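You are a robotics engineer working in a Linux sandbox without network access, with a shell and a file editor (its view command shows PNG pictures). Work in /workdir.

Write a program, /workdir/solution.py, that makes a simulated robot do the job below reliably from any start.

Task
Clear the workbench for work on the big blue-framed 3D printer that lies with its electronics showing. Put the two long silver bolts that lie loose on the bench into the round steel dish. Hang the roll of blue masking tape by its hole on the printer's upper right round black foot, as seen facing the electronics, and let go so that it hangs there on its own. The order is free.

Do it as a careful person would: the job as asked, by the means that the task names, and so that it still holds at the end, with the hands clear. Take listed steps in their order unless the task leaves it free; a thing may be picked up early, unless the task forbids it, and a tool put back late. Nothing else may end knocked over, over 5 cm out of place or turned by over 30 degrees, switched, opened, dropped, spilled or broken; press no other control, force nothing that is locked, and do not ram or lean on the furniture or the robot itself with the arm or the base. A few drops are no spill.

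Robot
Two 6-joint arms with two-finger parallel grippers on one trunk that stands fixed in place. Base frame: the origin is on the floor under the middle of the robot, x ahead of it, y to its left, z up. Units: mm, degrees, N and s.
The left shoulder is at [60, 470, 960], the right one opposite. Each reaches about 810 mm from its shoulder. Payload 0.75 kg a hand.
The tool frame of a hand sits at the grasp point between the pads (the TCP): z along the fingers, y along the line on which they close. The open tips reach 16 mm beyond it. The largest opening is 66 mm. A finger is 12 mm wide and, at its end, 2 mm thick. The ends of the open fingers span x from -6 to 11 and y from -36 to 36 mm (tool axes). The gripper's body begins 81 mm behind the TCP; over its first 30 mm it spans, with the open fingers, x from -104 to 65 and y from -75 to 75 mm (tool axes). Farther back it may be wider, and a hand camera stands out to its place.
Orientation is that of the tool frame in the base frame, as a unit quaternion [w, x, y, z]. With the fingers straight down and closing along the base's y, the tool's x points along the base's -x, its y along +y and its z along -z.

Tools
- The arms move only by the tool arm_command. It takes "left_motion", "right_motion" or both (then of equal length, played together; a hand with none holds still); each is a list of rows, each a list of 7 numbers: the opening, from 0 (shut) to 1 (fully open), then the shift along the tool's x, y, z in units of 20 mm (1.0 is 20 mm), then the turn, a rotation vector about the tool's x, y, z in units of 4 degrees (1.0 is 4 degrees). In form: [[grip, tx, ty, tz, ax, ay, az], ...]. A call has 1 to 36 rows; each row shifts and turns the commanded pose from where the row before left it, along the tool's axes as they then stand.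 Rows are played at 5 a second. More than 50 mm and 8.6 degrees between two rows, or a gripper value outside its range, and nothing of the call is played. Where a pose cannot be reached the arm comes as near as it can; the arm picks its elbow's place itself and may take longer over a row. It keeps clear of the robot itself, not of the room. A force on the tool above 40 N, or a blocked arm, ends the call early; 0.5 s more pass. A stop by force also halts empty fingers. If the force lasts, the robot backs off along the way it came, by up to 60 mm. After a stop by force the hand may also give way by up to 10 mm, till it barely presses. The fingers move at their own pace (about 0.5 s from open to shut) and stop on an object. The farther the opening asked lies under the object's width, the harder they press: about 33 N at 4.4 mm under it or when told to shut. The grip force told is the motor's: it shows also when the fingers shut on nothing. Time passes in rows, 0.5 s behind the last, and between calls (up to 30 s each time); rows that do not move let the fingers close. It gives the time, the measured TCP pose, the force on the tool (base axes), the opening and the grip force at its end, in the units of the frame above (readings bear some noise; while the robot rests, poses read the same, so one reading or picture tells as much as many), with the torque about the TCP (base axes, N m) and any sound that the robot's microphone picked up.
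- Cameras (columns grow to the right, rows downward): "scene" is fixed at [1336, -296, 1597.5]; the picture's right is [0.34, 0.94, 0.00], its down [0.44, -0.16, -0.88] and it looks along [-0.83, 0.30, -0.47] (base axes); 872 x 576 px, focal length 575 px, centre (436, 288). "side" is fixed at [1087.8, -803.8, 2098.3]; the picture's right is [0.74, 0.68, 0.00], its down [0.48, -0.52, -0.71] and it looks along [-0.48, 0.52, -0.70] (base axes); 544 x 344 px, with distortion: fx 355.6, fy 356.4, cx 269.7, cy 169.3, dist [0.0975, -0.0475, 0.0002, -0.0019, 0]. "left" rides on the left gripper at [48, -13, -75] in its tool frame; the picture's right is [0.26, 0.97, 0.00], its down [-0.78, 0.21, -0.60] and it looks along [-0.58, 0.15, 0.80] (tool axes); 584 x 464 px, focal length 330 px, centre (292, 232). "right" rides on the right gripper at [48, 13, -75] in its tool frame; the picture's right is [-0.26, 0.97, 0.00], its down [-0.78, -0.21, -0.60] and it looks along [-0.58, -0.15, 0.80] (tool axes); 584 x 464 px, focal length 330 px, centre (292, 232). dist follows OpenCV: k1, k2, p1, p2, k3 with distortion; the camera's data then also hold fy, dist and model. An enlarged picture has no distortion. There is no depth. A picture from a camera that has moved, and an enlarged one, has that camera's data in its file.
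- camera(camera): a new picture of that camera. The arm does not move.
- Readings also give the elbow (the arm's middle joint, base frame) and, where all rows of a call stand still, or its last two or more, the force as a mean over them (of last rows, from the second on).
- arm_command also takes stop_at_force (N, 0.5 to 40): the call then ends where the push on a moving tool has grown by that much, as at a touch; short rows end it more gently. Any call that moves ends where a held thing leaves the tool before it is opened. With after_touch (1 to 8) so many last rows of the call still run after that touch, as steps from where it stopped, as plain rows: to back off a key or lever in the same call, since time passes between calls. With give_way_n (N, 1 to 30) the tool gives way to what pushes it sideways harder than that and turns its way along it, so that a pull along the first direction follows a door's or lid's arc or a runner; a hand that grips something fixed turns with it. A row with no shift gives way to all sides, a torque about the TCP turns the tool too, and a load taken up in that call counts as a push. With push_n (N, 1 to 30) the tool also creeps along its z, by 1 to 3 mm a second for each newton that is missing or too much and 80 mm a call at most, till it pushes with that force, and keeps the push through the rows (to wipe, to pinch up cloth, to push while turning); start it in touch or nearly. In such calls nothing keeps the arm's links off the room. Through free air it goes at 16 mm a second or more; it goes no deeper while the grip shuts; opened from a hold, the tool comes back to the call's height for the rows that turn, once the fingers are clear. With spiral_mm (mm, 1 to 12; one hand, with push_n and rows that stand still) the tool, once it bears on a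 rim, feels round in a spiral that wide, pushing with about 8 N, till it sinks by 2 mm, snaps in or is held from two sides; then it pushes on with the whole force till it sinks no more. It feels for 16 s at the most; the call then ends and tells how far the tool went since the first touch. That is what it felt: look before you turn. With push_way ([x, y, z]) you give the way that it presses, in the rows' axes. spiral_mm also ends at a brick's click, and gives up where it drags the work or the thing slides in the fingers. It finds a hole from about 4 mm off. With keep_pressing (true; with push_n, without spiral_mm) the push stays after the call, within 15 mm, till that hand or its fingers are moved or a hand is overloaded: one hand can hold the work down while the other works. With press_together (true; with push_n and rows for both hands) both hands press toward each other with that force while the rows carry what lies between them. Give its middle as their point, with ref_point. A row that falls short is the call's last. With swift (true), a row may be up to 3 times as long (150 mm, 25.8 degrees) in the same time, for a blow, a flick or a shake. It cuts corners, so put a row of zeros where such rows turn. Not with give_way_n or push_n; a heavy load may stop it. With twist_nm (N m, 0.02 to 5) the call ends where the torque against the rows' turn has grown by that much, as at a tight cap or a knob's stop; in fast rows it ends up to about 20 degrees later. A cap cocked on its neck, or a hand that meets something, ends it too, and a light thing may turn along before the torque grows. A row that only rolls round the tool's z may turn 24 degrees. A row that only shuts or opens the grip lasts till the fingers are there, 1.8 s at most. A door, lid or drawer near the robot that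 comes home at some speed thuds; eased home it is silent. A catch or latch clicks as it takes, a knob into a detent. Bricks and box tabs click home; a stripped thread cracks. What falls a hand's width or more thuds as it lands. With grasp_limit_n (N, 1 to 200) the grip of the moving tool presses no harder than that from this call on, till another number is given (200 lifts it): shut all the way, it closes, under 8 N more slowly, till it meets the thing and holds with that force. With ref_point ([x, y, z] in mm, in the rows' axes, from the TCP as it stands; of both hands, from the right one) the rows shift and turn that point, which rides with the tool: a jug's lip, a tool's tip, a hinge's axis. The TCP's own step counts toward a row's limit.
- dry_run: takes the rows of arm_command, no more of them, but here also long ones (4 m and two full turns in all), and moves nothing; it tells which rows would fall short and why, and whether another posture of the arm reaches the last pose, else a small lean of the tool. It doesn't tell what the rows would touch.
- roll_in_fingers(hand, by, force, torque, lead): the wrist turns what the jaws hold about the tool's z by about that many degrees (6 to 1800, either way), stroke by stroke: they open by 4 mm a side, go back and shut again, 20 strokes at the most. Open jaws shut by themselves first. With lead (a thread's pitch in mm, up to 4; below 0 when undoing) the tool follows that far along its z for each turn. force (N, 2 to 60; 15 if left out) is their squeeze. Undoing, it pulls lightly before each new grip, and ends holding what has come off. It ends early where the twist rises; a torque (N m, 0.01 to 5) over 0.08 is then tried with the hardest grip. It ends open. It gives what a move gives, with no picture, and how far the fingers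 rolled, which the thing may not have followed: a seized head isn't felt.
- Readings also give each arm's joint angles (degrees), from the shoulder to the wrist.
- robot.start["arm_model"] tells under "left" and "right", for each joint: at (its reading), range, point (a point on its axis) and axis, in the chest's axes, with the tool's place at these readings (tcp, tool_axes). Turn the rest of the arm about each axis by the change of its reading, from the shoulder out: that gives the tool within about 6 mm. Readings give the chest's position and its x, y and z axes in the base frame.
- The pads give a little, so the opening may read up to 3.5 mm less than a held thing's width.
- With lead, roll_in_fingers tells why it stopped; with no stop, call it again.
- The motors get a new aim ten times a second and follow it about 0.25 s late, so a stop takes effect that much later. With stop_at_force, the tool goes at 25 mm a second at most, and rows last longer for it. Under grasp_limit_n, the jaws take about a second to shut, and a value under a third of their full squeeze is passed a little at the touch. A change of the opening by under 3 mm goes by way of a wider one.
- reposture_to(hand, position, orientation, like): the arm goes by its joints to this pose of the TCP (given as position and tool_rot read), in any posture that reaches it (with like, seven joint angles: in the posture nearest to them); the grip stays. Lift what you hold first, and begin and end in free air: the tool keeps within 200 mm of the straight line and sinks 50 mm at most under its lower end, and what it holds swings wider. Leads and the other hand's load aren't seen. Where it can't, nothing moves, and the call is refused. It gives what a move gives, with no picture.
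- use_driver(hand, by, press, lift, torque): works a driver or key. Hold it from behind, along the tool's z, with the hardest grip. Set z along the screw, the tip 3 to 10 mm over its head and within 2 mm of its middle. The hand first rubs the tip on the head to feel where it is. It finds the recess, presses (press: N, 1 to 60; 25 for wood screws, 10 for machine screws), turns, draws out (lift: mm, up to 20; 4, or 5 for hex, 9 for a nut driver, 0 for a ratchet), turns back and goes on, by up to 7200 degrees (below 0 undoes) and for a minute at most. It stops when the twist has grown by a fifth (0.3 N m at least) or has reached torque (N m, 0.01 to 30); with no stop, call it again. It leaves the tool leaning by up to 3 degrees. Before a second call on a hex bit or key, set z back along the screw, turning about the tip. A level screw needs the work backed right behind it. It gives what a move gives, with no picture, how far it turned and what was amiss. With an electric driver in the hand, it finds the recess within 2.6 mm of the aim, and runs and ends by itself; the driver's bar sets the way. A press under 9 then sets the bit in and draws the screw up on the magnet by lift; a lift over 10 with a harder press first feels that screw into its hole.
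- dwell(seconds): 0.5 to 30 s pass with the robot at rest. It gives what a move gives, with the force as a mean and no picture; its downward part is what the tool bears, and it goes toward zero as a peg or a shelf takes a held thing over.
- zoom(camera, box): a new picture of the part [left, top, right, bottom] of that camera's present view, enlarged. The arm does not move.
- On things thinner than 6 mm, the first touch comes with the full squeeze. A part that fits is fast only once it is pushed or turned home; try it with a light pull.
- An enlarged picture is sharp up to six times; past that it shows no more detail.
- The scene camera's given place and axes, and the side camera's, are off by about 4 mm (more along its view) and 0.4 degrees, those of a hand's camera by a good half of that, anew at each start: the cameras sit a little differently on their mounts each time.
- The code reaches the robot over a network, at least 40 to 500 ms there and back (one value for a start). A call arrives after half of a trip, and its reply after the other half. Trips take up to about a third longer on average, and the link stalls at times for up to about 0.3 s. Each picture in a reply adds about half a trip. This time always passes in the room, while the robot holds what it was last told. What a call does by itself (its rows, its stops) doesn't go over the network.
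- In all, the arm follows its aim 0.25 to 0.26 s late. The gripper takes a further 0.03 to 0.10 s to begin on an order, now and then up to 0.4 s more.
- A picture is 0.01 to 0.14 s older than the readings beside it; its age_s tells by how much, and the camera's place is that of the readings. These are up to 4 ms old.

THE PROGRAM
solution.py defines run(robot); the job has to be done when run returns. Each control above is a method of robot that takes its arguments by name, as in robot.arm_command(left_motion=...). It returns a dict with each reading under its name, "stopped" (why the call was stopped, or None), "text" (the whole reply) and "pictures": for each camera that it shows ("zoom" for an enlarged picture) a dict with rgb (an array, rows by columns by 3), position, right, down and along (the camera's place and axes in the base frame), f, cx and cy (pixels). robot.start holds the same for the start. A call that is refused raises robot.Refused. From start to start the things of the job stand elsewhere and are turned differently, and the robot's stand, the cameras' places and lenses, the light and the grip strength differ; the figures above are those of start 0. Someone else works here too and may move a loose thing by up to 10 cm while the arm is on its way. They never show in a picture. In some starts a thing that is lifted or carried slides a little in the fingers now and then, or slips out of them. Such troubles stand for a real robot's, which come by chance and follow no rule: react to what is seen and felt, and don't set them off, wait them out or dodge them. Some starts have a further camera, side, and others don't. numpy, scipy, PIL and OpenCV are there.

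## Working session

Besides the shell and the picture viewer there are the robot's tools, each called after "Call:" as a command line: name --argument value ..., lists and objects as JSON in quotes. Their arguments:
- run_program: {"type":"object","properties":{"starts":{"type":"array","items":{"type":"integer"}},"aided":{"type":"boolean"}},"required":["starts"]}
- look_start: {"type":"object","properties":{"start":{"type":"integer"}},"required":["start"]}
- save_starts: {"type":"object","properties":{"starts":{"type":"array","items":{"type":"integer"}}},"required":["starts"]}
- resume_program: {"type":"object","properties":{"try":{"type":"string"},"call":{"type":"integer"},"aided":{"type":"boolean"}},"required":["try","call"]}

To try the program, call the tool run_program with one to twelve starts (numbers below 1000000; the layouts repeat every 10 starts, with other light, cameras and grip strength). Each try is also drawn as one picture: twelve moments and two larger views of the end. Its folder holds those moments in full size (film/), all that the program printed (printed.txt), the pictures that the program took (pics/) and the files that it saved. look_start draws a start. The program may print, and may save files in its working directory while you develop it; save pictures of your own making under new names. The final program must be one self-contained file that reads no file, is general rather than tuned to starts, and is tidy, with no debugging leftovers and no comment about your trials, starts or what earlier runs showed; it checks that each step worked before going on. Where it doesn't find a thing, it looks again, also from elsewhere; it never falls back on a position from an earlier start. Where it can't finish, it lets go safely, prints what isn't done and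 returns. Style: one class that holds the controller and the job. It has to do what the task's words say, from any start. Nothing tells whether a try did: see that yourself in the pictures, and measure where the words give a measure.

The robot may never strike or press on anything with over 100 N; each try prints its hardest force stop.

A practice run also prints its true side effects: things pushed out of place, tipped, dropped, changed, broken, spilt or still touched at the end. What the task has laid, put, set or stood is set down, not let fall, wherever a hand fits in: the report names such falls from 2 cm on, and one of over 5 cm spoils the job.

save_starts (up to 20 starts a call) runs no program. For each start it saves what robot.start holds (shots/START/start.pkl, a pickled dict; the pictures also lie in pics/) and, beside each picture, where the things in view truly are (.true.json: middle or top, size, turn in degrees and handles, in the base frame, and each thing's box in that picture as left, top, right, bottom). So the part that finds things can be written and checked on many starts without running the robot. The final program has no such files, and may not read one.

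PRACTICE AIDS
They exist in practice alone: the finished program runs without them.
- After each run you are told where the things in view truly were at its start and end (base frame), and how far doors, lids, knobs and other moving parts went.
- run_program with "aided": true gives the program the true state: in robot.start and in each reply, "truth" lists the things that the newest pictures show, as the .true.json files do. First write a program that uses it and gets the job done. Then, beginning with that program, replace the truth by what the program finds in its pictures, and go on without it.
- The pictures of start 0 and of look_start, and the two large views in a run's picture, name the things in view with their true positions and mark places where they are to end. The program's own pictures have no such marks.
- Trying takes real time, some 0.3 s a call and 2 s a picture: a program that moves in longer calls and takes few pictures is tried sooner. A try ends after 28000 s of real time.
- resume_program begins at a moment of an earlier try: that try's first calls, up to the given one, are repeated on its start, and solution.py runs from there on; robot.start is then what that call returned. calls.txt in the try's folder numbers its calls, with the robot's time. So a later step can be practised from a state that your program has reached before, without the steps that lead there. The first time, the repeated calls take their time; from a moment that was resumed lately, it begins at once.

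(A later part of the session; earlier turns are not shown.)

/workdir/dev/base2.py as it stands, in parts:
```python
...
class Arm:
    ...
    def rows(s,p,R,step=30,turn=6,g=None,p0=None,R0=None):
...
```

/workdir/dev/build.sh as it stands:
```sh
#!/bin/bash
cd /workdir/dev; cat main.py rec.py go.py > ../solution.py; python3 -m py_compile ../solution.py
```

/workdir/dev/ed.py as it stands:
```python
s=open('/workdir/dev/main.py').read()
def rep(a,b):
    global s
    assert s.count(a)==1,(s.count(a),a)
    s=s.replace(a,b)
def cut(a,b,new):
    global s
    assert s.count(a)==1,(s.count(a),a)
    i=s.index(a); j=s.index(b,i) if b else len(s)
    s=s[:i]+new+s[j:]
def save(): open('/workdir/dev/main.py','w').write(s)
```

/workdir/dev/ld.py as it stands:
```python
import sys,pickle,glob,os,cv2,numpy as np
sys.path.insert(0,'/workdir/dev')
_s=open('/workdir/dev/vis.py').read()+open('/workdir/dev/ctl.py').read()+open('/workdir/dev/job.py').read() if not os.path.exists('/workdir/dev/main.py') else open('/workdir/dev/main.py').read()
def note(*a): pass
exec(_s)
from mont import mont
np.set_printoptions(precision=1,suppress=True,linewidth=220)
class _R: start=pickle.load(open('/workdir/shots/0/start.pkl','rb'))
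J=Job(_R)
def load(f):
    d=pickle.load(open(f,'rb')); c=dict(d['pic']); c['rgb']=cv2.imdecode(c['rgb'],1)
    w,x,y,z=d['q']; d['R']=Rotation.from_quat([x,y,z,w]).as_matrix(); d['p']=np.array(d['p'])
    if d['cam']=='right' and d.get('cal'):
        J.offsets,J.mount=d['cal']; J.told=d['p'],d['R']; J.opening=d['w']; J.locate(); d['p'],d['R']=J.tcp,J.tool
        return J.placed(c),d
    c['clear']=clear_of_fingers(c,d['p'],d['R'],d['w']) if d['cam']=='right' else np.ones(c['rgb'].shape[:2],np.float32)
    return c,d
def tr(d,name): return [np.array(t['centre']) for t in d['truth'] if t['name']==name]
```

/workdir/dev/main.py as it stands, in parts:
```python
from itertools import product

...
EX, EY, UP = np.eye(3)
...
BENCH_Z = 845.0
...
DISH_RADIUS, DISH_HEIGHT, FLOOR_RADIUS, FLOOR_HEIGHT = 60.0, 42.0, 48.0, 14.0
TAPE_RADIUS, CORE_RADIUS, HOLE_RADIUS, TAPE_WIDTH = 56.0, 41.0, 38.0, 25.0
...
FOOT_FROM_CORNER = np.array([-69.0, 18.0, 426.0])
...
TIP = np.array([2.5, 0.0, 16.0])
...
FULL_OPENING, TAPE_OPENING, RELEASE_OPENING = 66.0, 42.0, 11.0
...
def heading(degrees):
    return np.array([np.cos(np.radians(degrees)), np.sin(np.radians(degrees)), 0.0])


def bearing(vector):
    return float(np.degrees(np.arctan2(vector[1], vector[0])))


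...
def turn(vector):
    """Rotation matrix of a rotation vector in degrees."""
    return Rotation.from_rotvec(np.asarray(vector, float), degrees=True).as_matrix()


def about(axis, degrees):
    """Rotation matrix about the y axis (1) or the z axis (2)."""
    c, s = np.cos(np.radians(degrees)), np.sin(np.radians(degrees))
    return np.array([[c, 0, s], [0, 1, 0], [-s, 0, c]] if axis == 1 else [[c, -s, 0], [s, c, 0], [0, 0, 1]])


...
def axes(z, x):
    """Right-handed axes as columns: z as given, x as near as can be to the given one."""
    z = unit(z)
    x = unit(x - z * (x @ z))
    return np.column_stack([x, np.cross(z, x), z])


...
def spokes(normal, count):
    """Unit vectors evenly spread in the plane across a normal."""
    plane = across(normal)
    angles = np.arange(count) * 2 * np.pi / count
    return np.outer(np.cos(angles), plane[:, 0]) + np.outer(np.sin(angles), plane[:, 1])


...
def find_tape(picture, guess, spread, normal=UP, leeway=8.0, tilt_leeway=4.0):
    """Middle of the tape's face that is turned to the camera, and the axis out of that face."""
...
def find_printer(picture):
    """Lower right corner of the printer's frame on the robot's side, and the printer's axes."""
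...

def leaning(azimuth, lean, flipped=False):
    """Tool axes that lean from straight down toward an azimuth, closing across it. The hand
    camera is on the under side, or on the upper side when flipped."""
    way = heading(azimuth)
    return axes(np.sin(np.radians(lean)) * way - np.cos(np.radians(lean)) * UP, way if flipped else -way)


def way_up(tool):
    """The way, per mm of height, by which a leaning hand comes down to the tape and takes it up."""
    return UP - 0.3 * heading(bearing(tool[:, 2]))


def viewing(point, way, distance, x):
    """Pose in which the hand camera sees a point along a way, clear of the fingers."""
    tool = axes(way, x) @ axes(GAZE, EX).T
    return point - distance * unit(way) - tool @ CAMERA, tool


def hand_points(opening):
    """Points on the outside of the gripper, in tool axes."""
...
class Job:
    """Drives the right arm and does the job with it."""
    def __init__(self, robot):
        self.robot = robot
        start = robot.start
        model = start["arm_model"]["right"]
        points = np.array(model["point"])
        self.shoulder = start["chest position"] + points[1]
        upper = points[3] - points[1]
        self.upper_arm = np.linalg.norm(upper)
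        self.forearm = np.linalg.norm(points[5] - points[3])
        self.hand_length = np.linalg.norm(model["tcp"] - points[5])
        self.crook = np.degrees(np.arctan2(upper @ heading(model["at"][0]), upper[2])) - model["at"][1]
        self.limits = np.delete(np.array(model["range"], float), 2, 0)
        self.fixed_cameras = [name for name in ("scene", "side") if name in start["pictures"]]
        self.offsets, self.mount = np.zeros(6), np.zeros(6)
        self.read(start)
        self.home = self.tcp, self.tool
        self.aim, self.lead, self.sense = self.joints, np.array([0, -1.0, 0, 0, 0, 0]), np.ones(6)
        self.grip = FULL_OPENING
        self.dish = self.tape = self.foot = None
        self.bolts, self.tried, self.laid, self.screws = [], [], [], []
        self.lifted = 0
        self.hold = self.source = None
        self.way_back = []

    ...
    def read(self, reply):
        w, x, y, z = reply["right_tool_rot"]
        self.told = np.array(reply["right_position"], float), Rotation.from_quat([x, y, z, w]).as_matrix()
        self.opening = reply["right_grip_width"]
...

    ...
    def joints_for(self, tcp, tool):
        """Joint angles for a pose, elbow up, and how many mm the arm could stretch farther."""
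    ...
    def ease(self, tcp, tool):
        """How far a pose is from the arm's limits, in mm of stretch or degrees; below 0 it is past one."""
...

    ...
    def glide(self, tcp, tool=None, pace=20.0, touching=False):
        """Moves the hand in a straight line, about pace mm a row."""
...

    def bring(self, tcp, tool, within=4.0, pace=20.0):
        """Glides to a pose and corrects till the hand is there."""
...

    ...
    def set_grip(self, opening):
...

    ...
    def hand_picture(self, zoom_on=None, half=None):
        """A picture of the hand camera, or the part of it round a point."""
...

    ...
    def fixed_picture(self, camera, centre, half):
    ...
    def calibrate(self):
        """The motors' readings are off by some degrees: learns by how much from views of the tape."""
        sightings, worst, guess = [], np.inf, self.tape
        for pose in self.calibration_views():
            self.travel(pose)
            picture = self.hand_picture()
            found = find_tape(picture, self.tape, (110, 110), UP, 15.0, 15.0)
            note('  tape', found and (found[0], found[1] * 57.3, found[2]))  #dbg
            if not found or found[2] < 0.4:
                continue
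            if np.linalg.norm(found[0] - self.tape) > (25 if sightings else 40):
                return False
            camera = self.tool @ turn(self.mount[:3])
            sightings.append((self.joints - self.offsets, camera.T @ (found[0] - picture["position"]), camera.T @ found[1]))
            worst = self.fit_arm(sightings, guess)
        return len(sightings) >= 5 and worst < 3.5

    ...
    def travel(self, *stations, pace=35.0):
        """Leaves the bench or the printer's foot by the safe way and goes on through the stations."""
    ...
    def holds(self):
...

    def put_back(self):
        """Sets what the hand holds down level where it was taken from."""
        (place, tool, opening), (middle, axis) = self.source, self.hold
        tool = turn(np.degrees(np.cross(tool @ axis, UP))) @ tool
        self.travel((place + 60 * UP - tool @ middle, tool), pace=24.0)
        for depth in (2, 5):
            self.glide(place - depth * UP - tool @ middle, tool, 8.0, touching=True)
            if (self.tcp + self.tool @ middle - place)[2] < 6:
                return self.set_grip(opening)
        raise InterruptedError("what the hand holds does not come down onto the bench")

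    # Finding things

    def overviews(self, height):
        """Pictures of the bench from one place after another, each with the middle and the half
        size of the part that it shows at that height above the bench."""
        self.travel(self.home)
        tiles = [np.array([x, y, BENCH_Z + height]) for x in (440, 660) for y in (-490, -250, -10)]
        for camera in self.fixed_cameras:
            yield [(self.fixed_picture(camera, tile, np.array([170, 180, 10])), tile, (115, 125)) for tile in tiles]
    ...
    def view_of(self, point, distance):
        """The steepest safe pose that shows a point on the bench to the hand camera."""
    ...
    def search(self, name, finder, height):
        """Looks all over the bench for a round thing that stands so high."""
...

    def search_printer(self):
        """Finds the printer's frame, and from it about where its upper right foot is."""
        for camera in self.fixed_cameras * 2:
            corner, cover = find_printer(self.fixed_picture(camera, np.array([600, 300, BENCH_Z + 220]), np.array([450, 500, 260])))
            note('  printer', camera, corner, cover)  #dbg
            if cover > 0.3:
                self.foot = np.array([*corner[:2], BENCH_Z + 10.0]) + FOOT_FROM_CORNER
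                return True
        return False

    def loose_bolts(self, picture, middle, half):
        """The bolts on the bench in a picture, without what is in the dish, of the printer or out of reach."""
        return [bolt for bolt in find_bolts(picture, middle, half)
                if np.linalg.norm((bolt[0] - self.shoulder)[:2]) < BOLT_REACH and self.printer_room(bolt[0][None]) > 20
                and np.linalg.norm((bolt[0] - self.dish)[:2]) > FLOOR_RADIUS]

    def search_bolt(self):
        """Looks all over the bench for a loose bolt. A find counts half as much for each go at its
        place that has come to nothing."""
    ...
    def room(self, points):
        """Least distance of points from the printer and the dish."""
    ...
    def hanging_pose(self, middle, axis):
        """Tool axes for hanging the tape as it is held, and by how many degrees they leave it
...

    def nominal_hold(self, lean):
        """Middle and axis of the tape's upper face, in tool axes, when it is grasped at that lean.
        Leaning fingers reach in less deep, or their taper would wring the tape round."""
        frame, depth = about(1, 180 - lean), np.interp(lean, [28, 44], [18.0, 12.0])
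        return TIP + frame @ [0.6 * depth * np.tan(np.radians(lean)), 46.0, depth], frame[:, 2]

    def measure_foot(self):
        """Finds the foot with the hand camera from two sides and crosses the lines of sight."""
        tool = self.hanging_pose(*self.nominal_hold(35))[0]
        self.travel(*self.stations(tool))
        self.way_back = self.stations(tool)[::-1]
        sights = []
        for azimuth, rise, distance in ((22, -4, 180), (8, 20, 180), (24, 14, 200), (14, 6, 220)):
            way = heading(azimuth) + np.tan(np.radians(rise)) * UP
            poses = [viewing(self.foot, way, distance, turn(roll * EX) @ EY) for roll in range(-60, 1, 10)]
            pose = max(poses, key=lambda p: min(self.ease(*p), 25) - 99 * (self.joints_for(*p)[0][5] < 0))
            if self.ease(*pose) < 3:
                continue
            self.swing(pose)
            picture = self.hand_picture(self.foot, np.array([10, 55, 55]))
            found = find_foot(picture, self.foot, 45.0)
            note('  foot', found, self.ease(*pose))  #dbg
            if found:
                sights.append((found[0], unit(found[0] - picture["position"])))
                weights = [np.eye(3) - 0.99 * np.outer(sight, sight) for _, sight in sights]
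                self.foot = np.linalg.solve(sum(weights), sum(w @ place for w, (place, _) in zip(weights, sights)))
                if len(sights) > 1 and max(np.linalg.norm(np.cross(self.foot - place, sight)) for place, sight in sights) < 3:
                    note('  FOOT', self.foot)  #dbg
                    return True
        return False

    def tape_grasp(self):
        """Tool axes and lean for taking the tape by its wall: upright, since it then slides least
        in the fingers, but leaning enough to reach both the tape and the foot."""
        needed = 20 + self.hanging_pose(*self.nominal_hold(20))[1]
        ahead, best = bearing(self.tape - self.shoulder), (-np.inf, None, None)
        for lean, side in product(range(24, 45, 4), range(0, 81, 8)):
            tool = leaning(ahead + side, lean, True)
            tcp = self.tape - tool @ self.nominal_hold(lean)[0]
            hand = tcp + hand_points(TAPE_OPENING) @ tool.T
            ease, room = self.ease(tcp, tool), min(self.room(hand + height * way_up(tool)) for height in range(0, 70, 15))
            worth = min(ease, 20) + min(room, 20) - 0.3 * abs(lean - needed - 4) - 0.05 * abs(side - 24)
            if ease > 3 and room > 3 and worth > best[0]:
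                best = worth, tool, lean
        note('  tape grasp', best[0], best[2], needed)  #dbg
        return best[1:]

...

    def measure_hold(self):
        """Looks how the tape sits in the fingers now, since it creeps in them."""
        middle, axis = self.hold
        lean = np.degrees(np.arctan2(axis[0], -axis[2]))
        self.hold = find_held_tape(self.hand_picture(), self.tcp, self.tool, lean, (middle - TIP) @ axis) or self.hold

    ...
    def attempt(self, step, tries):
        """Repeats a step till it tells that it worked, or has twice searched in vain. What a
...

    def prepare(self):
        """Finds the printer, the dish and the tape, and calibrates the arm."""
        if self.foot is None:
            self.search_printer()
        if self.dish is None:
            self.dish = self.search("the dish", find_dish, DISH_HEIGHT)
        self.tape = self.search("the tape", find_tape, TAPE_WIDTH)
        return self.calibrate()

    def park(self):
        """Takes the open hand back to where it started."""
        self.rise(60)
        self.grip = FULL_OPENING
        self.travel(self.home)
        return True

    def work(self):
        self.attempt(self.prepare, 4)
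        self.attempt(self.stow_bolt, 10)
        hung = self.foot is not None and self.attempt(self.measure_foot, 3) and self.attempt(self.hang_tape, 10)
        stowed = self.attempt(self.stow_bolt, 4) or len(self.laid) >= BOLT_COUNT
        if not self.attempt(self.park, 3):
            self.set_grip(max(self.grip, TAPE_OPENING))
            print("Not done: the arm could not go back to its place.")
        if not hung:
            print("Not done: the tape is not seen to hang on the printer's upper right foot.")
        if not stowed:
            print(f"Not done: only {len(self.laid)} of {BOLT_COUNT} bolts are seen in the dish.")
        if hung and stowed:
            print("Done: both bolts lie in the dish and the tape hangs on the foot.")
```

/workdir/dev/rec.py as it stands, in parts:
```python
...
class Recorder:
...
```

View /workdir/pics/m.png

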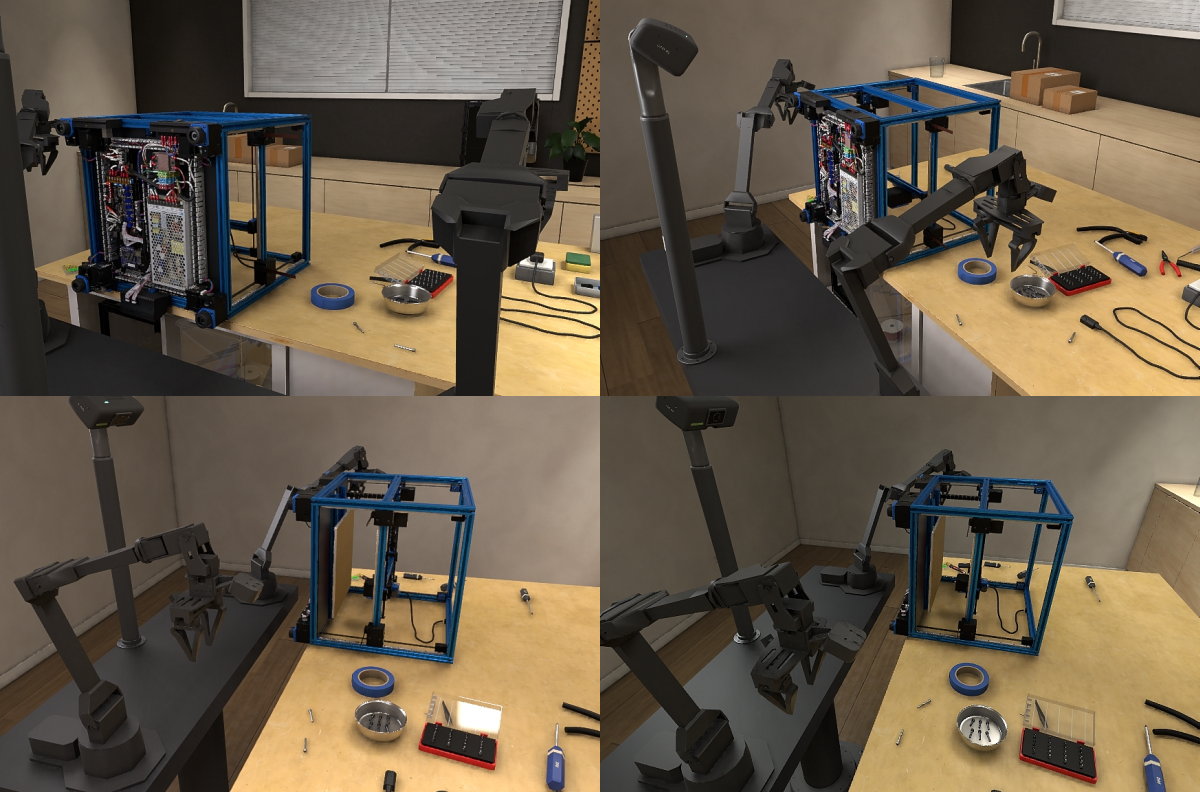

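```bash
cd /workdir; cat > /tmp/e4.py <<'EOF'
exec(open('/workdir/dev/ed.py').read())
rep("from itertools import product", "from itertools import cycle, islice, product")
rep("""        self.offsets, self.mount = np.zeros(6), np.zeros(6)
""", """        self.cameras_in_turn = cycle([*self.fixed_cameras, "right"])
        self.offsets, self.mount = np.zeros(6), np.zeros(6)
""")
rep("> (25 if sightings else 40):", "> (35 if sightings else 70):")
cut("    def search_printer(self):", "    def loose_bolts(", '''    def search_printer(self):
        """Finds the printer's frame, and from it about where its upper right foot is. Each search
        begins with another camera."""
        middle = np.array([600, 300, BENCH_Z + 220])
        for camera in islice(self.cameras_in_turn, 3):
            if camera == "right":
                self.travel(viewing(middle - 120 * UP, [0.3, 0.9, -0.35], 800.0, UP))
                picture = self.hand_picture()
            else:
                self.travel(self.home)
                picture = self.fixed_picture(camera, middle, np.array([450, 500, 260]))
            corner, cover = find_printer(picture)
            note('  printer', camera, corner, cover)  #dbg
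            if cover > 0.3:
                return np.array([*corner[:2], BENCH_Z + 10.0]) + FOOT_FROM_CORNER
        raise LookupError("the printer")

''')
rep("""                    note('  FOOT', self.foot)  #dbg
                    return True
        return False
""", """                    note('  FOOT', self.foot)  #dbg
                    return True
        self.foot = self.search_printer()
        return False
""")
cut("    def prepare(self):", "    def park(self):", '''    def prepare(self):
        """Finds the printer, the dish and the tape, and calibrates the arm. The printer's place
        is then corrected by as much as the tape's was."""
        if self.foot is None:
            self.foot = self.search_printer()
        if self.dish is None:
            self.dish = self.search("the dish", find_dish, DISH_HEIGHT)
        self.tape = guess = self.search("the tape", find_tape, TAPE_WIDTH)
        if not self.calibrate():
            return False
        self.foot = self.foot + (self.tape - guess) * [1, 1, 0]
        return True

''')
rep("self.attempt(self.measure_foot, 3)", "self.attempt(self.measure_foot, 4)")
save()
EOF
python3 /tmp/e4.py; cd dev; cat > t32.py <<'EOF'
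from ld import *
import ld
from multiprocessing import Pool
for x in (UP,-UP,EX,-EX):
    p=viewing(np.array([600,300,BENCH_Z+100]),[0.3,0.9,-0.35],800.,x); print(x,p[0],J.joints_for(*p),J.ease(*p))
def one(a):
    dx,dy=a; o=np.array([dx,dy,0.]); J.foot=o+[288,91,1281]; J.dish=o+[610,-280,887]; rows=[]
    for x in range(100,-101,-20):
        r=''
        for y in range(100,-101,-20):
            J.tape=o+[570+x,-100+y,870]; ring=J.tape+TAPE_RADIUS*spokes(UP,36)
            if np.hypot(x,y)>105 or J.room(ring-10*UP)<3: r+='   .'; continue
            tool,lean=J.tape_grasp()
            r+='   X' if tool is None else f'{lean:3d}'+(' ' if J.hanging_pose(*J.nominal_hold(lean))[1]<=8 else '!')
        rows.append(r)
    return rows
if __name__=='__main__':
    L=[(0,0),(0,50),(50,0),(50,100)]
    R=Pool(2).map(one,L); print(L)
    for k in range(11): print(' |'.join(r[k] for r in R))
EOF
time python3 t32.py
```

```text
[0. 0. 1.] [ 376.7 -343.  1166. ] (array([-13.2, -18.9, 123.5,  86.1,  80.1,  75.9]), np.float64(268.2174092287176)) 45.910649767664665
[-0. -0. -1.] [ 399.  -329.8 1219. ] (array([ -3.8, -10.1,  87.5,  54.4,  88.6, -71.4]), np.float64(129.23044985962144)) 37.40545767144846
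[1. 0. 0.] [ 360.9 -325.5 1197.3] (array([  -2.9,  -30.6,  116.5,   63.5,   63.2, -175.1]), np.float64(237.97205632588253)) -0.0795726540016517
[-1. -0. -0.] [ 414.9 -347.3 1187.6] (array([-11. ,  -1.7,  94.3,  71.8,  96.5,  -6. ]), np.float64(152.16732954499588)) 29.51571954467059
[(0, 0), (0, 50), (50, 0), (50, 100)]
   .   .   .   . 44  44  40    .   .   .   . |   .   .   .   .   X 44  44    .   .   .   . |   .   .   .   .   X   X 44    .   .   .   . |   .   .   .   .   X   X   X   .   .   .   .
   .   . 44  44  44  40  36  28  24    .   . |   .   .   X 44  44  44  44  40  40    .   . |   .   .   X   X 44  44  44  40  40    .   . |   .   .   X   X   X   X   X   X   X   .   .
   . 44  44  40  40  32  28  24  24    .   . |   .   X   X 44  44  44  40  36  28    .   . |   .   X   X 44  44  44  44  40  36    .   . |   .   X   X   X   X   X   X   X 44    .   .
   .   X 44  36  32  28  24  24  24    .   . |   .   X   X 44  44  36  32  28  28    .   . |   .   X   X 44  44  44  40  36  32    .   . |   .   X   X   X   X   X 44  44  40    .   .
   X   X 36  32  24  24  24  24  24    .   . |   X   X 44  36  36  32  28  28  28    .   . |   X   X   X 44  44  40  32  28  24    .   . |   X   X   X   X   X 44  44  44  40    .   .
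 40  36  28  24  24  24  24  24  24    .   . | 44  44  44  40  32  28  28  28  28    .   . | 44  44  40  44  36  28  24  24  24    .   . |   X   X   X   X 44  44  44  44  40    .   .
   X 32  24  24  24  24  24  24  24    .   . |   X   X 32  28  28  28  28  28  28    .   . |   X   X 36  36  28  24  24  24  24    .   . |   X   X   X 44  44  44  44  44  40    .   .
   .   X 44  24  24  24  24  24  24  24    . |   .   X 40  28  28  28  28  28  28  28    . |   .   X 40  28  24  24  24  24  24  24    . |   .   X 44  44  44  44  44  44  44  44    .
   . 36  44  24  24  24  24  24  24  24    . |   . 40  44  28  28  28  28  28  28  28    . |   . 40  44  24  24  24  24  24  24  24    . |   . 44  44  44  44  44  44  44  44  44    .
   .   . 24  24  24  24  24  24  24    .   . |   .   . 28  28  28  28  28  28  28    .   . |   .   . 24  24  24  24  24  24  24    .   . |   .   . 44  44  44  44  44  44  44    .   .
   .   .   .   . 24  24  24    .   .   .   . |   .   .   .   . 28  28  28    .   .   .   . |   .   .   .   . 24  24  24    .   .   .   . |   .   .   .   . 44  44  44    .   .   .   .
real	0m14.158s
user	0m27.338s
sys	0m0.077s
```

```bash
cd /workdir/dev; cat > t33.py <<'EOF'
from ld import *
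import ld
from multiprocessing import Pool
def hold(lean,wall):
    frame, depth = about(1, 180 - lean), np.interp(abs(lean), [28, 44], [18.0, 12.0])
    return TIP + frame @ [0.6 * depth * np.tan(np.radians(lean)), 46.0*wall, depth], frame[:, 2]
def anyg():
    ahead=bearing(J.tape-J.shoulder); best=(-99,None)
    for lean,side,wall in product((-64,-60,-56,-52,-48,-40,24,32,40,44,48),range(-80,81,8),(1,-1)):
        tool=leaning(ahead+side+180*(lean<0),lean,True); tcp=J.tape-tool@hold(lean,wall)[0]; e=J.ease(tcp,tool)
        if e<3: continue
        hand=tcp+hand_points(42.)@tool.T
        if hand[:,2].min()<BENCH_Z+3: continue
        r=min(J.room(hand+h*way_up(tool)) for h in range(0,70,15))
        w=min(e,12)+min(r,12)-0.1*abs(lean)
        if r>3 and w>best[0]: best=w,(lean,side,wall)
    return best[1]
def one(a):
    dx,dy=a; o=np.array([dx,dy,0.]); J.foot=o+[288,91,1281]; J.dish=o+[610,-280,887]; rows=[]
    for x in range(100,-101,-20):
        r=''
        for y in range(100,-101,-20):
            J.tape=o+[570+x,-100+y,870]; ring=J.tape+TAPE_RADIUS*spokes(UP,36)
            if np.hypot(x,y)>105 or J.room(ring-10*UP)<3: r+='   .'; continue
            tool,lean=J.tape_grasp()
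            if tool is not None: r+='   o'; continue
            g=anyg(); r+='   X' if g is None else f'{g[0]:3d}'+'?LR'[g[2]]
        rows.append(r)
    return rows
if __name__=='__main__':
    L=[(0,0),(0,50),(50,0),(50,100)]
    R=Pool(2).map(one,L); print(L)
    for k in range(11): print(' |'.join(r[k] for r in R))
EOF
time python3 t33.py
```

```text
[(0, 0), (0, 50), (50, 0), (50, 100)]
   .   .   .   .   o   o   o   .   .   .   . |   .   .   .   .-56R   o   o   .   .   .   . |   .   .   .   .-60R-56R   o   .   .   .   . |   .   .   .   .   X   X   X   .   .   .   .
   .   .   o   o   o   o   o   o   o   .   . |   .   .-60L   o   o   o   o   o   o   .   . |   .   .-60L-60L   o   o   o   o   o   .   . |   .   .   X   X   X   X   X-60R-56R   .   .
   .   o   o   o   o   o   o   o   o   .   . |   .-56L-52L   o   o   o   o   o   o   .   . |   .-60L-56L   o   o   o   o   o   o   .   . |   .   X   X   X   X   X-60R-56R   o   .   .
   .-40L   o   o   o   o   o   o   o   .   . |   .-52L 44R   o   o   o   o   o   o   .   . |   .-56L-52L   o   o   o   o   o   o   .   . |   .   X   X   X   X-60R   o   o   o   .   .
 44R-40L   o   o   o   o   o   o   o   .   . |-60L 48R   o   o   o   o   o   o   o   .   . |-60L-56L 40R   o   o   o   o   o   o   .   . |   X   X   X-60L-60L   o   o   o   o   .   .
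   o   o   o   o   o   o   o   o   o   .   . |   o   o   o   o   o   o   o   o   o   .   . |   o   o   o   o   o   o   o   o   o   .   . |   X   X-60L-56L   o   o   o   o   o   .   .
-52L   o   o   o   o   o   o   o   o   .   . |-56L 44R   o   o   o   o   o   o   o   .   . |-56L 44R   o   o   o   o   o   o   o   .   . |   X   X-56L   o   o   o   o   o   o   .   .
   .-60L   o   o   o   o   o   o   o   o   . |   .-52L   o   o   o   o   o   o   o   o   . |   .-52L   o   o   o   o   o   o   o   o   . |   .   X   o   o   o   o   o   o   o   o   .
   .   o   o   o   o   o   o   o   o   o   . |   .   o   o   o   o   o   o   o   o   o   . |   .   o   o   o   o   o   o   o   o   o   . |   .   o   o   o   o   o   o   o   o   o   .
   .   .   o   o   o   o   o   o   o   .   . |   .   .   o   o   o   o   o   o   o   .   . |   .   .   o   o   o   o   o   o   o   .   . |   .   .   o   o   o   o   o   o   o   .   .
   .   .   .   .   o   o   o   .   .   .   . |   .   .   .   .   o   o   o   .   .   .   . |   .   .   .   .   o   o   o   .   .   .   . |   .   .   .   .   o   o   o   .   .   .   .
real	0m11.168s
user	0m21.170s
sys	0m0.086s
```

```bash
cd /workdir; cat > /tmp/e5.py <<'EOF'
exec(open('/workdir/dev/ed.py').read())
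rep("viewing(middle - 120 * UP, [0.3, 0.9, -0.35], 800.0, UP)", "viewing(middle - 120 * UP, [0.3, 0.9, -0.35], 800.0, -EX)")
cut("    def nominal_hold(self, lean):", "    def measure_foot(self):", "")
s=s.replace("self.nominal_hold(", "nominal_hold(")
cut("def leaning(", "def way_up(", '''def leaning(azimuth, lean, flipped=False):
    """Tool axes that lean from straight down toward an azimuth, closing across it. The hand
    camera is on the under side, or on the upper side when flipped."""
    way = heading(azimuth)
    return axes(np.sin(np.radians(lean)) * way - np.cos(np.radians(lean)) * UP, way if flipped else -way)


def nominal_hold(lean, flipped=True, wall=1):
    """Middle and axis of the tape's upper face, in tool axes, when it is grasped at that lean by
    the wall on one side or the other. Leaning fingers reach in less deep, or they wring it round."""
    slant, depth = lean if flipped else -lean, np.interp(lean, [28, 44, 60], [18.0, 12.0, 8.0])
    frame = about(1, 180 - slant)
    return TIP + frame @ [0.6 * depth * np.tan(np.radians(slant)), 46.0 * wall, depth], frame[:, 2]


''')
cut("    def tape_grasp(self):", "    def measure_hold(self):", '''    def tape_grasp(self, choices, wanted):
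        """Tool axes and hold for taking the tape by its wall, or None. Of the choices (lean,
        flipped, wall) it takes one that has reach and room and is near the wanted lean."""
        ahead, best = bearing(self.tape - self.shoulder), (-np.inf, None)
        for (lean, flipped, wall), side in product(choices, range(-80, 81, 8)):
            tool, hold = leaning(ahead + side, lean, flipped), nominal_hold(lean, flipped, wall)
            tcp = self.tape - tool @ hold[0]
            hand = tcp + hand_points(TAPE_OPENING) @ tool.T
            ease, room = self.ease(tcp, tool), min(self.room(hand + height * way_up(tool)) for height in range(0, 70, 15))
            worth = min(ease, 20) + min(room, 20) - 0.3 * abs(lean - wanted) - 0.05 * abs(side - 24)
            if min(ease, room, hand[:, 2].min() - BENCH_Z) > 3 and worth > best[0]:
                best = worth, (tool, hold)
                dbg = lean, flipped, wall, side, ease, room  #dbg
        note('  tape grasp', best[0], wanted, *(dbg if best[1] else ['none']))  #dbg
        return best[1]

    def see_tape(self, spread):
        """Looks at the tape with the hand camera. Gives how far it is from where it was thought to be."""
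        found = find_tape(self.hand_picture(), self.tape, (spread, spread), leeway=2.0, tilt_leeway=2.0)
        note('  tape', found and (found[0], found[2]))  #dbg
        shift = np.linalg.norm(found[0] - self.tape) if found else np.inf
        self.tape = np.array([*found[0][:2], BENCH_Z + TAPE_WIDTH]) if found else None
        return shift

    def over_tape(self, tool, height):
        return self.tape - tool @ self.hold[0] + height * way_up(tool), tool

    def clear_shift(self, wanted):
        """The shift along the bench, as near the wanted one as can be, after which the gripped
        tape can go up without meeting anything."""
        ring = self.tape + TAPE_RADIUS * spokes(UP, 36)
        load = np.vstack([ring, ring - TAPE_WIDTH * UP, self.tcp + hand_points(self.opening) @ self.tool.T])

        def worth(shift):
            aside = min(self.room(load + 8 * UP + share * shift) for share in (0.3, 0.6, 1.0))
            above = min(self.room(load + shift + height * way_up(self.tool)) for height in range(0, 100, 10))
            return min(aside, 6) + min(above, 12) + min(self.ease(self.tcp + shift, self.tool), 3) - 0.05 * np.linalg.norm(shift - wanted)

        return max((distance * heading(way) for distance in range(0, 121, 15) for way in range(0, 360, 20)), key=worth)

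    def grip_tape(self, wanted):
        """Shuts the fingers on the tape's wall and carries it, just off the bench, out from under
        whatever is above it. Tells whether the hand holds it."""
        self.set_grip(0.0)
        if not 12 < self.opening < 28:
            self.set_grip(TAPE_OPENING)
            return False
        shift = self.clear_shift(wanted)
        note('  spot', shift)  #dbg
        self.source, self.tape = (self.tape + shift, self.tool, TAPE_OPENING), None
        if shift.any():
            self.glide(self.tcp + 10 * UP, pace=8.0)
            self.glide(self.tcp + shift, pace=10.0)
        return self.holds()

    def fetch_tape(self):
        """Sets the tape down nearer, where it lies too far off or too close to the printer for a
        grasp that can hang it."""
        self.travel(self.view_of(self.tape, 270.0) or self.home)
        if self.see_tape(110) > 40:
            return
        grasp = self.tape_grasp(product((32, 40, 48, 52, 56, 60), (True, False), (1, -1)), 32)
        if grasp is None:
            self.tape = None
            raise LookupError("a grasp that reaches the tape")
        (tool, self.hold), self.grip = grasp, TAPE_OPENING
        self.travel(self.over_tape(tool, 70))
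        for height in (30, 0):
            self.bring(*self.over_tape(tool, height), within=5.0, pace=12.0)
        if self.grip_tape(80 * heading(bearing(self.shoulder - self.tape))):
            self.set_down(self.tool)

    def pick_tape(self):
        """Takes the tape up, looking again all the way down: as upright as can be, since it then
        slides least in the fingers, but leaning enough to reach the foot. Tells whether the hand holds it."""
        grasp = self.tape_grasp(product(range(24, 45, 4), [True], [1]), 24 + self.hanging_pose(*nominal_hold(20))[1])
        if grasp is None:
            self.fetch_tape()
            return False
        (tool, self.hold), self.grip = grasp, TAPE_OPENING
        self.travel(self.over_tape(tool, 95))
        for height, spread, tolerance in ((32, 110, 25), (0, 40, 12)):
            if self.see_tape(spread) > tolerance:
                return False
            self.bring(*self.over_tape(tool, height), within=5.0, pace=12.0)
        if self.see_tape(20) > 12 or not self.grip_tape(np.zeros(3)):
            return False
        self.glide(self.tcp + 85 * way_up(tool), pace=10.0)
        return self.holds()

''')
cut("    def put_back(self):", "    # Finding things", '''    def set_down(self, tool):
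        """Lowers what the hand holds onto its place on the bench and lets go once it is there."""
        (place, _, opening), middle = self.source, self.hold[0]
        for depth in (2, 5):
            self.glide(place - depth * UP - tool @ middle, tool, 8.0, touching=True)
            if (self.tcp + self.tool @ middle - place)[2] < 6:
                return self.set_grip(opening)
        raise InterruptedError("what the hand holds does not come down onto the bench")

    def put_back(self):
        """Sets what the hand holds down level where it was taken from."""
        (place, tool, _), (middle, axis) = self.source, self.hold
        tool = turn(np.degrees(np.cross(tool @ axis, UP))) @ tool
        self.travel((place + 60 * UP - tool @ middle, tool), pace=24.0)
        self.set_down(tool)

''')
save()
EOF
python3 /tmp/e5.py; cp dev/go.py dev/go_main.py; cat > dev/go.py <<'EOF'

def run(robot):
    robot = Recorder(robot); J = robot.job = Job(robot)
    J.attempt(J.prepare, 4)
    T = J.tape.copy(); foot = J.foot
    J.cameras_in_turn = cycle(['right']); note('HANDPRINTER', J.search_printer() - foot)
    J.attempt(J.measure_foot, 4); note('FOOTERR', J.foot - foot)
    L7 = T[1] > -25
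    real = J.clear_shift
    J.clear_shift = lambda w: np.array([20., 22, 0]) if L7 else np.array([5., 75, 0])
    grasp = J.tape_grasp
    J.tape_grasp = lambda c, w: grasp([(60, False, -1)] if L7 else [(48, False, -1), (44, True, -1)], w)
    J.fetch_tape()
    J.clear_shift, J.tape_grasp = real, grasp
    note('NOW')
    print(J.attempt(J.hang_tape, 6))
    J.attempt(J.park, 3)
EOF
dev/build.sh
```

```text
(no output)
```

Call:
run_program --starts '[377,344]' --aided true

```text
start 377: the program ran to its end; ended at 199 s after 105 calls; force stops 0; side effects: none; picture: runs/016_start377/film.png
truly, at the start (base frame, mm): 40 mm M5 bolt middle [487.0, -319.0, 849.0], turned 179.0 degrees; bolt dish middle [660.0, -180.0, 866.0], turned -90.0 degrees; 40 mm M5 bolt middle [450.0, -211.0, 849.0], turned 40.0 degrees; masking tape middle [620.0, 0.0, 857.0], turned -90.0 degrees; jumper bag middle [443.0, 783.0, 848.0], turned -90.0 degrees; belt end middle [569.0, 685.0, 909.0], turned to 0.0 degrees (shut 0.0, open 85.0); precision screwdriver middle [521.0, 735.0, 853.0], turned -39.0 degrees; hex driver middle [577.0, 792.0, 856.0], turned 10.0 degrees; 3D printer middle [581.0, 400.0, 1066.0], turned -90.0 degrees; hex driver middle [702.0, 825.0, 855.0], turned -4.0 degrees
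truly, at the end (base frame, mm): 40 mm M5 bolt middle [487.0, -319.0, 849.0], turned 179.0 degrees; bolt dish middle [660.0, -180.0, 866.0], turned -90.0 degrees; 40 mm M5 bolt middle [450.0, -211.0, 849.0], turned 40.0 degrees; masking tape middle [334.0, 190.0, 1261.0], turned -88.0 degrees; jumper bag middle [443.0, 783.0, 848.0], turned -90.0 degrees; belt end middle [569.0, 685.0, 909.0], turned to 0.0 degrees (shut 0.0, open 85.0); precision screwdriver middle [521.0, 735.0, 853.0], turned -39.0 degrees; hex driver middle [577.0, 792.0, 856.0], turned 10.0 degrees; 3D printer middle [581.0, 400.0, 1066.0], turned -90.0 degrees; hex driver middle [702.0, 825.0, 855.0], turned -4.0 degrees
truly, parts that move: belt end turns from 0 (shut) to 85 (open) degrees: 0 at the start, 0 to 0 on the way, 0 at the end; belt end turns from 0 (shut) to 85 (open) degrees: -0 at the start, -0 to -0 on the way, -0 at the end; belt end turns from 0 (shut) to 85 (open) degrees: -0 at the start, -0 to -0 on the way, -0 at the end; tweezers leg turns from 0 (shut) to 4 (open) degrees: -0 at the start, -0 to -0 on the way, -0 at the end; belt end turns from 0 (shut) to 85 (open) degrees: 0 at the start, 0 to 0 on the way, 0 at the end; upper right motor pulley turns from 0 (shut) to 360 (open) degrees: -0 at the start, -0 to -0 on the way, -0 at the end; printer power switch turns from -11 (shut) to 11 (open) degrees: -11 at the start, -11 to -11 on the way, -11 at the end; print head slides from -160 (shut) to 110 (open) mm: 0 at the start, 0 to 0 on the way, 0 at the end
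True

start 344: the program ran to its end; ended at 231 s after 113 calls; force stops 0; side effects: none; picture: runs/016_start344/film.png
truly, at the start (base frame, mm): 40 mm M5 bolt middle [420.0, -283.0, 849.0], turned 86.0 degrees; bolt dish middle [610.0, -230.0, 866.0], turned -90.0 degrees; 40 mm M5 bolt middle [458.0, -166.0, 849.0], turned -132.0 degrees; masking tape middle [570.0, -50.0, 857.0], turned -90.0 degrees; rubber foot middle [288.0, 558.0, 1281.0], turned -90.0 degrees; jumper bag middle [393.0, 733.0, 848.0], turned -90.0 degrees; precision screwdriver middle [471.0, 685.0, 853.0], turned -39.0 degrees; hex driver middle [527.0, 742.0, 856.0], turned 10.0 degrees; terminal cover middle [335.0, 428.0, 1156.0], turned -90.0 degrees; rubber foot middle [288.0, 558.0, 868.0], turned -90.0 degrees; stepper driver middle [334.0, 396.0, 1139.0], turned -90.0 degrees; stepper driver middle [334.0, 396.0, 1123.0], turned -90.0 degrees; hex driver middle [652.0, 775.0, 855.0], turned -4.0 degrees; stepper driver middle [334.0, 396.0, 1108.0], turned -90.0 degrees; stepper driver middle [334.0, 396.0, 1092.0], turned -90.0 degrees; stepper driver middle [334.0, 396.0, 1077.0], turned -90.0 degrees
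truly, at the end (base frame, mm): 40 mm M5 bolt middle [420.0, -283.0, 849.0], turned 86.0 degrees; bolt dish middle [610.0, -230.0, 866.0], turned -90.0 degrees; 40 mm M5 bolt middle [458.0, -166.0, 849.0], turned -132.0 degrees; masking tape middle [287.0, 142.0, 1261.0], turned -93.0 degrees; rubber foot middle [288.0, 558.0, 1281.0], turned -90.0 degrees; jumper bag middle [393.0, 733.0, 848.0], turned -90.0 degrees; precision screwdriver middle [471.0, 685.0, 853.0], turned -39.0 degrees; hex driver middle [527.0, 742.0, 856.0], turned 10.0 degrees; terminal cover middle [335.0, 428.0, 1156.0], turned -90.0 degrees; rubber foot middle [288.0, 558.0, 868.0], turned -90.0 degrees; stepper driver middle [334.0, 396.0, 1139.0], turned -90.0 degrees; stepper driver middle [334.0, 396.0, 1123.0], turned -90.0 degrees; stepper driver middle [334.0, 396.0, 1108.0], turned -90.0 degrees; hex driver middle [652.0, 775.0, 855.0], turned -4.0 degrees; stepper driver middle [334.0, 396.0, 1092.0], turned -90.0 degrees; stepper driver middle [334.0, 396.0, 1077.0], turned -90.0 degrees
truly, parts that move: belt end turns from 0 (shut) to 85 (open) degrees: -0 at the start, -0 to -0 on the way, -0 at the end; tweezers leg turns from 0 (shut) to 4 (open) degrees: -0 at the start, -0 to -0 on the way, -0 at the end; belt end turns from 0 (shut) to 85 (open) degrees: -0 at the start, -0 to -0 on the way, -0 at the end; belt end turns from 0 (shut) to 85 (open) degrees: -0 at the start, -0 to -0 on the way, -0 at the end; printer power switch turns from -11 (shut) to 11 (open) degrees: -11 at the start, -11 to -11 on the way, -11 at the end; upper right motor pulley turns from 0 (shut) to 360 (open) degrees: -0 at the start, -0 to -0 on the way, -0 at the end; bit case lid turns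 from 0 (shut) to 163 (open) degrees: 163 at the start, 163 to 163 on the way, 163 at the end; print head slides from -160 (shut) to 110 (open) mm: 0 at the start, 0 to 0 on the way, 0 at the end
True
```

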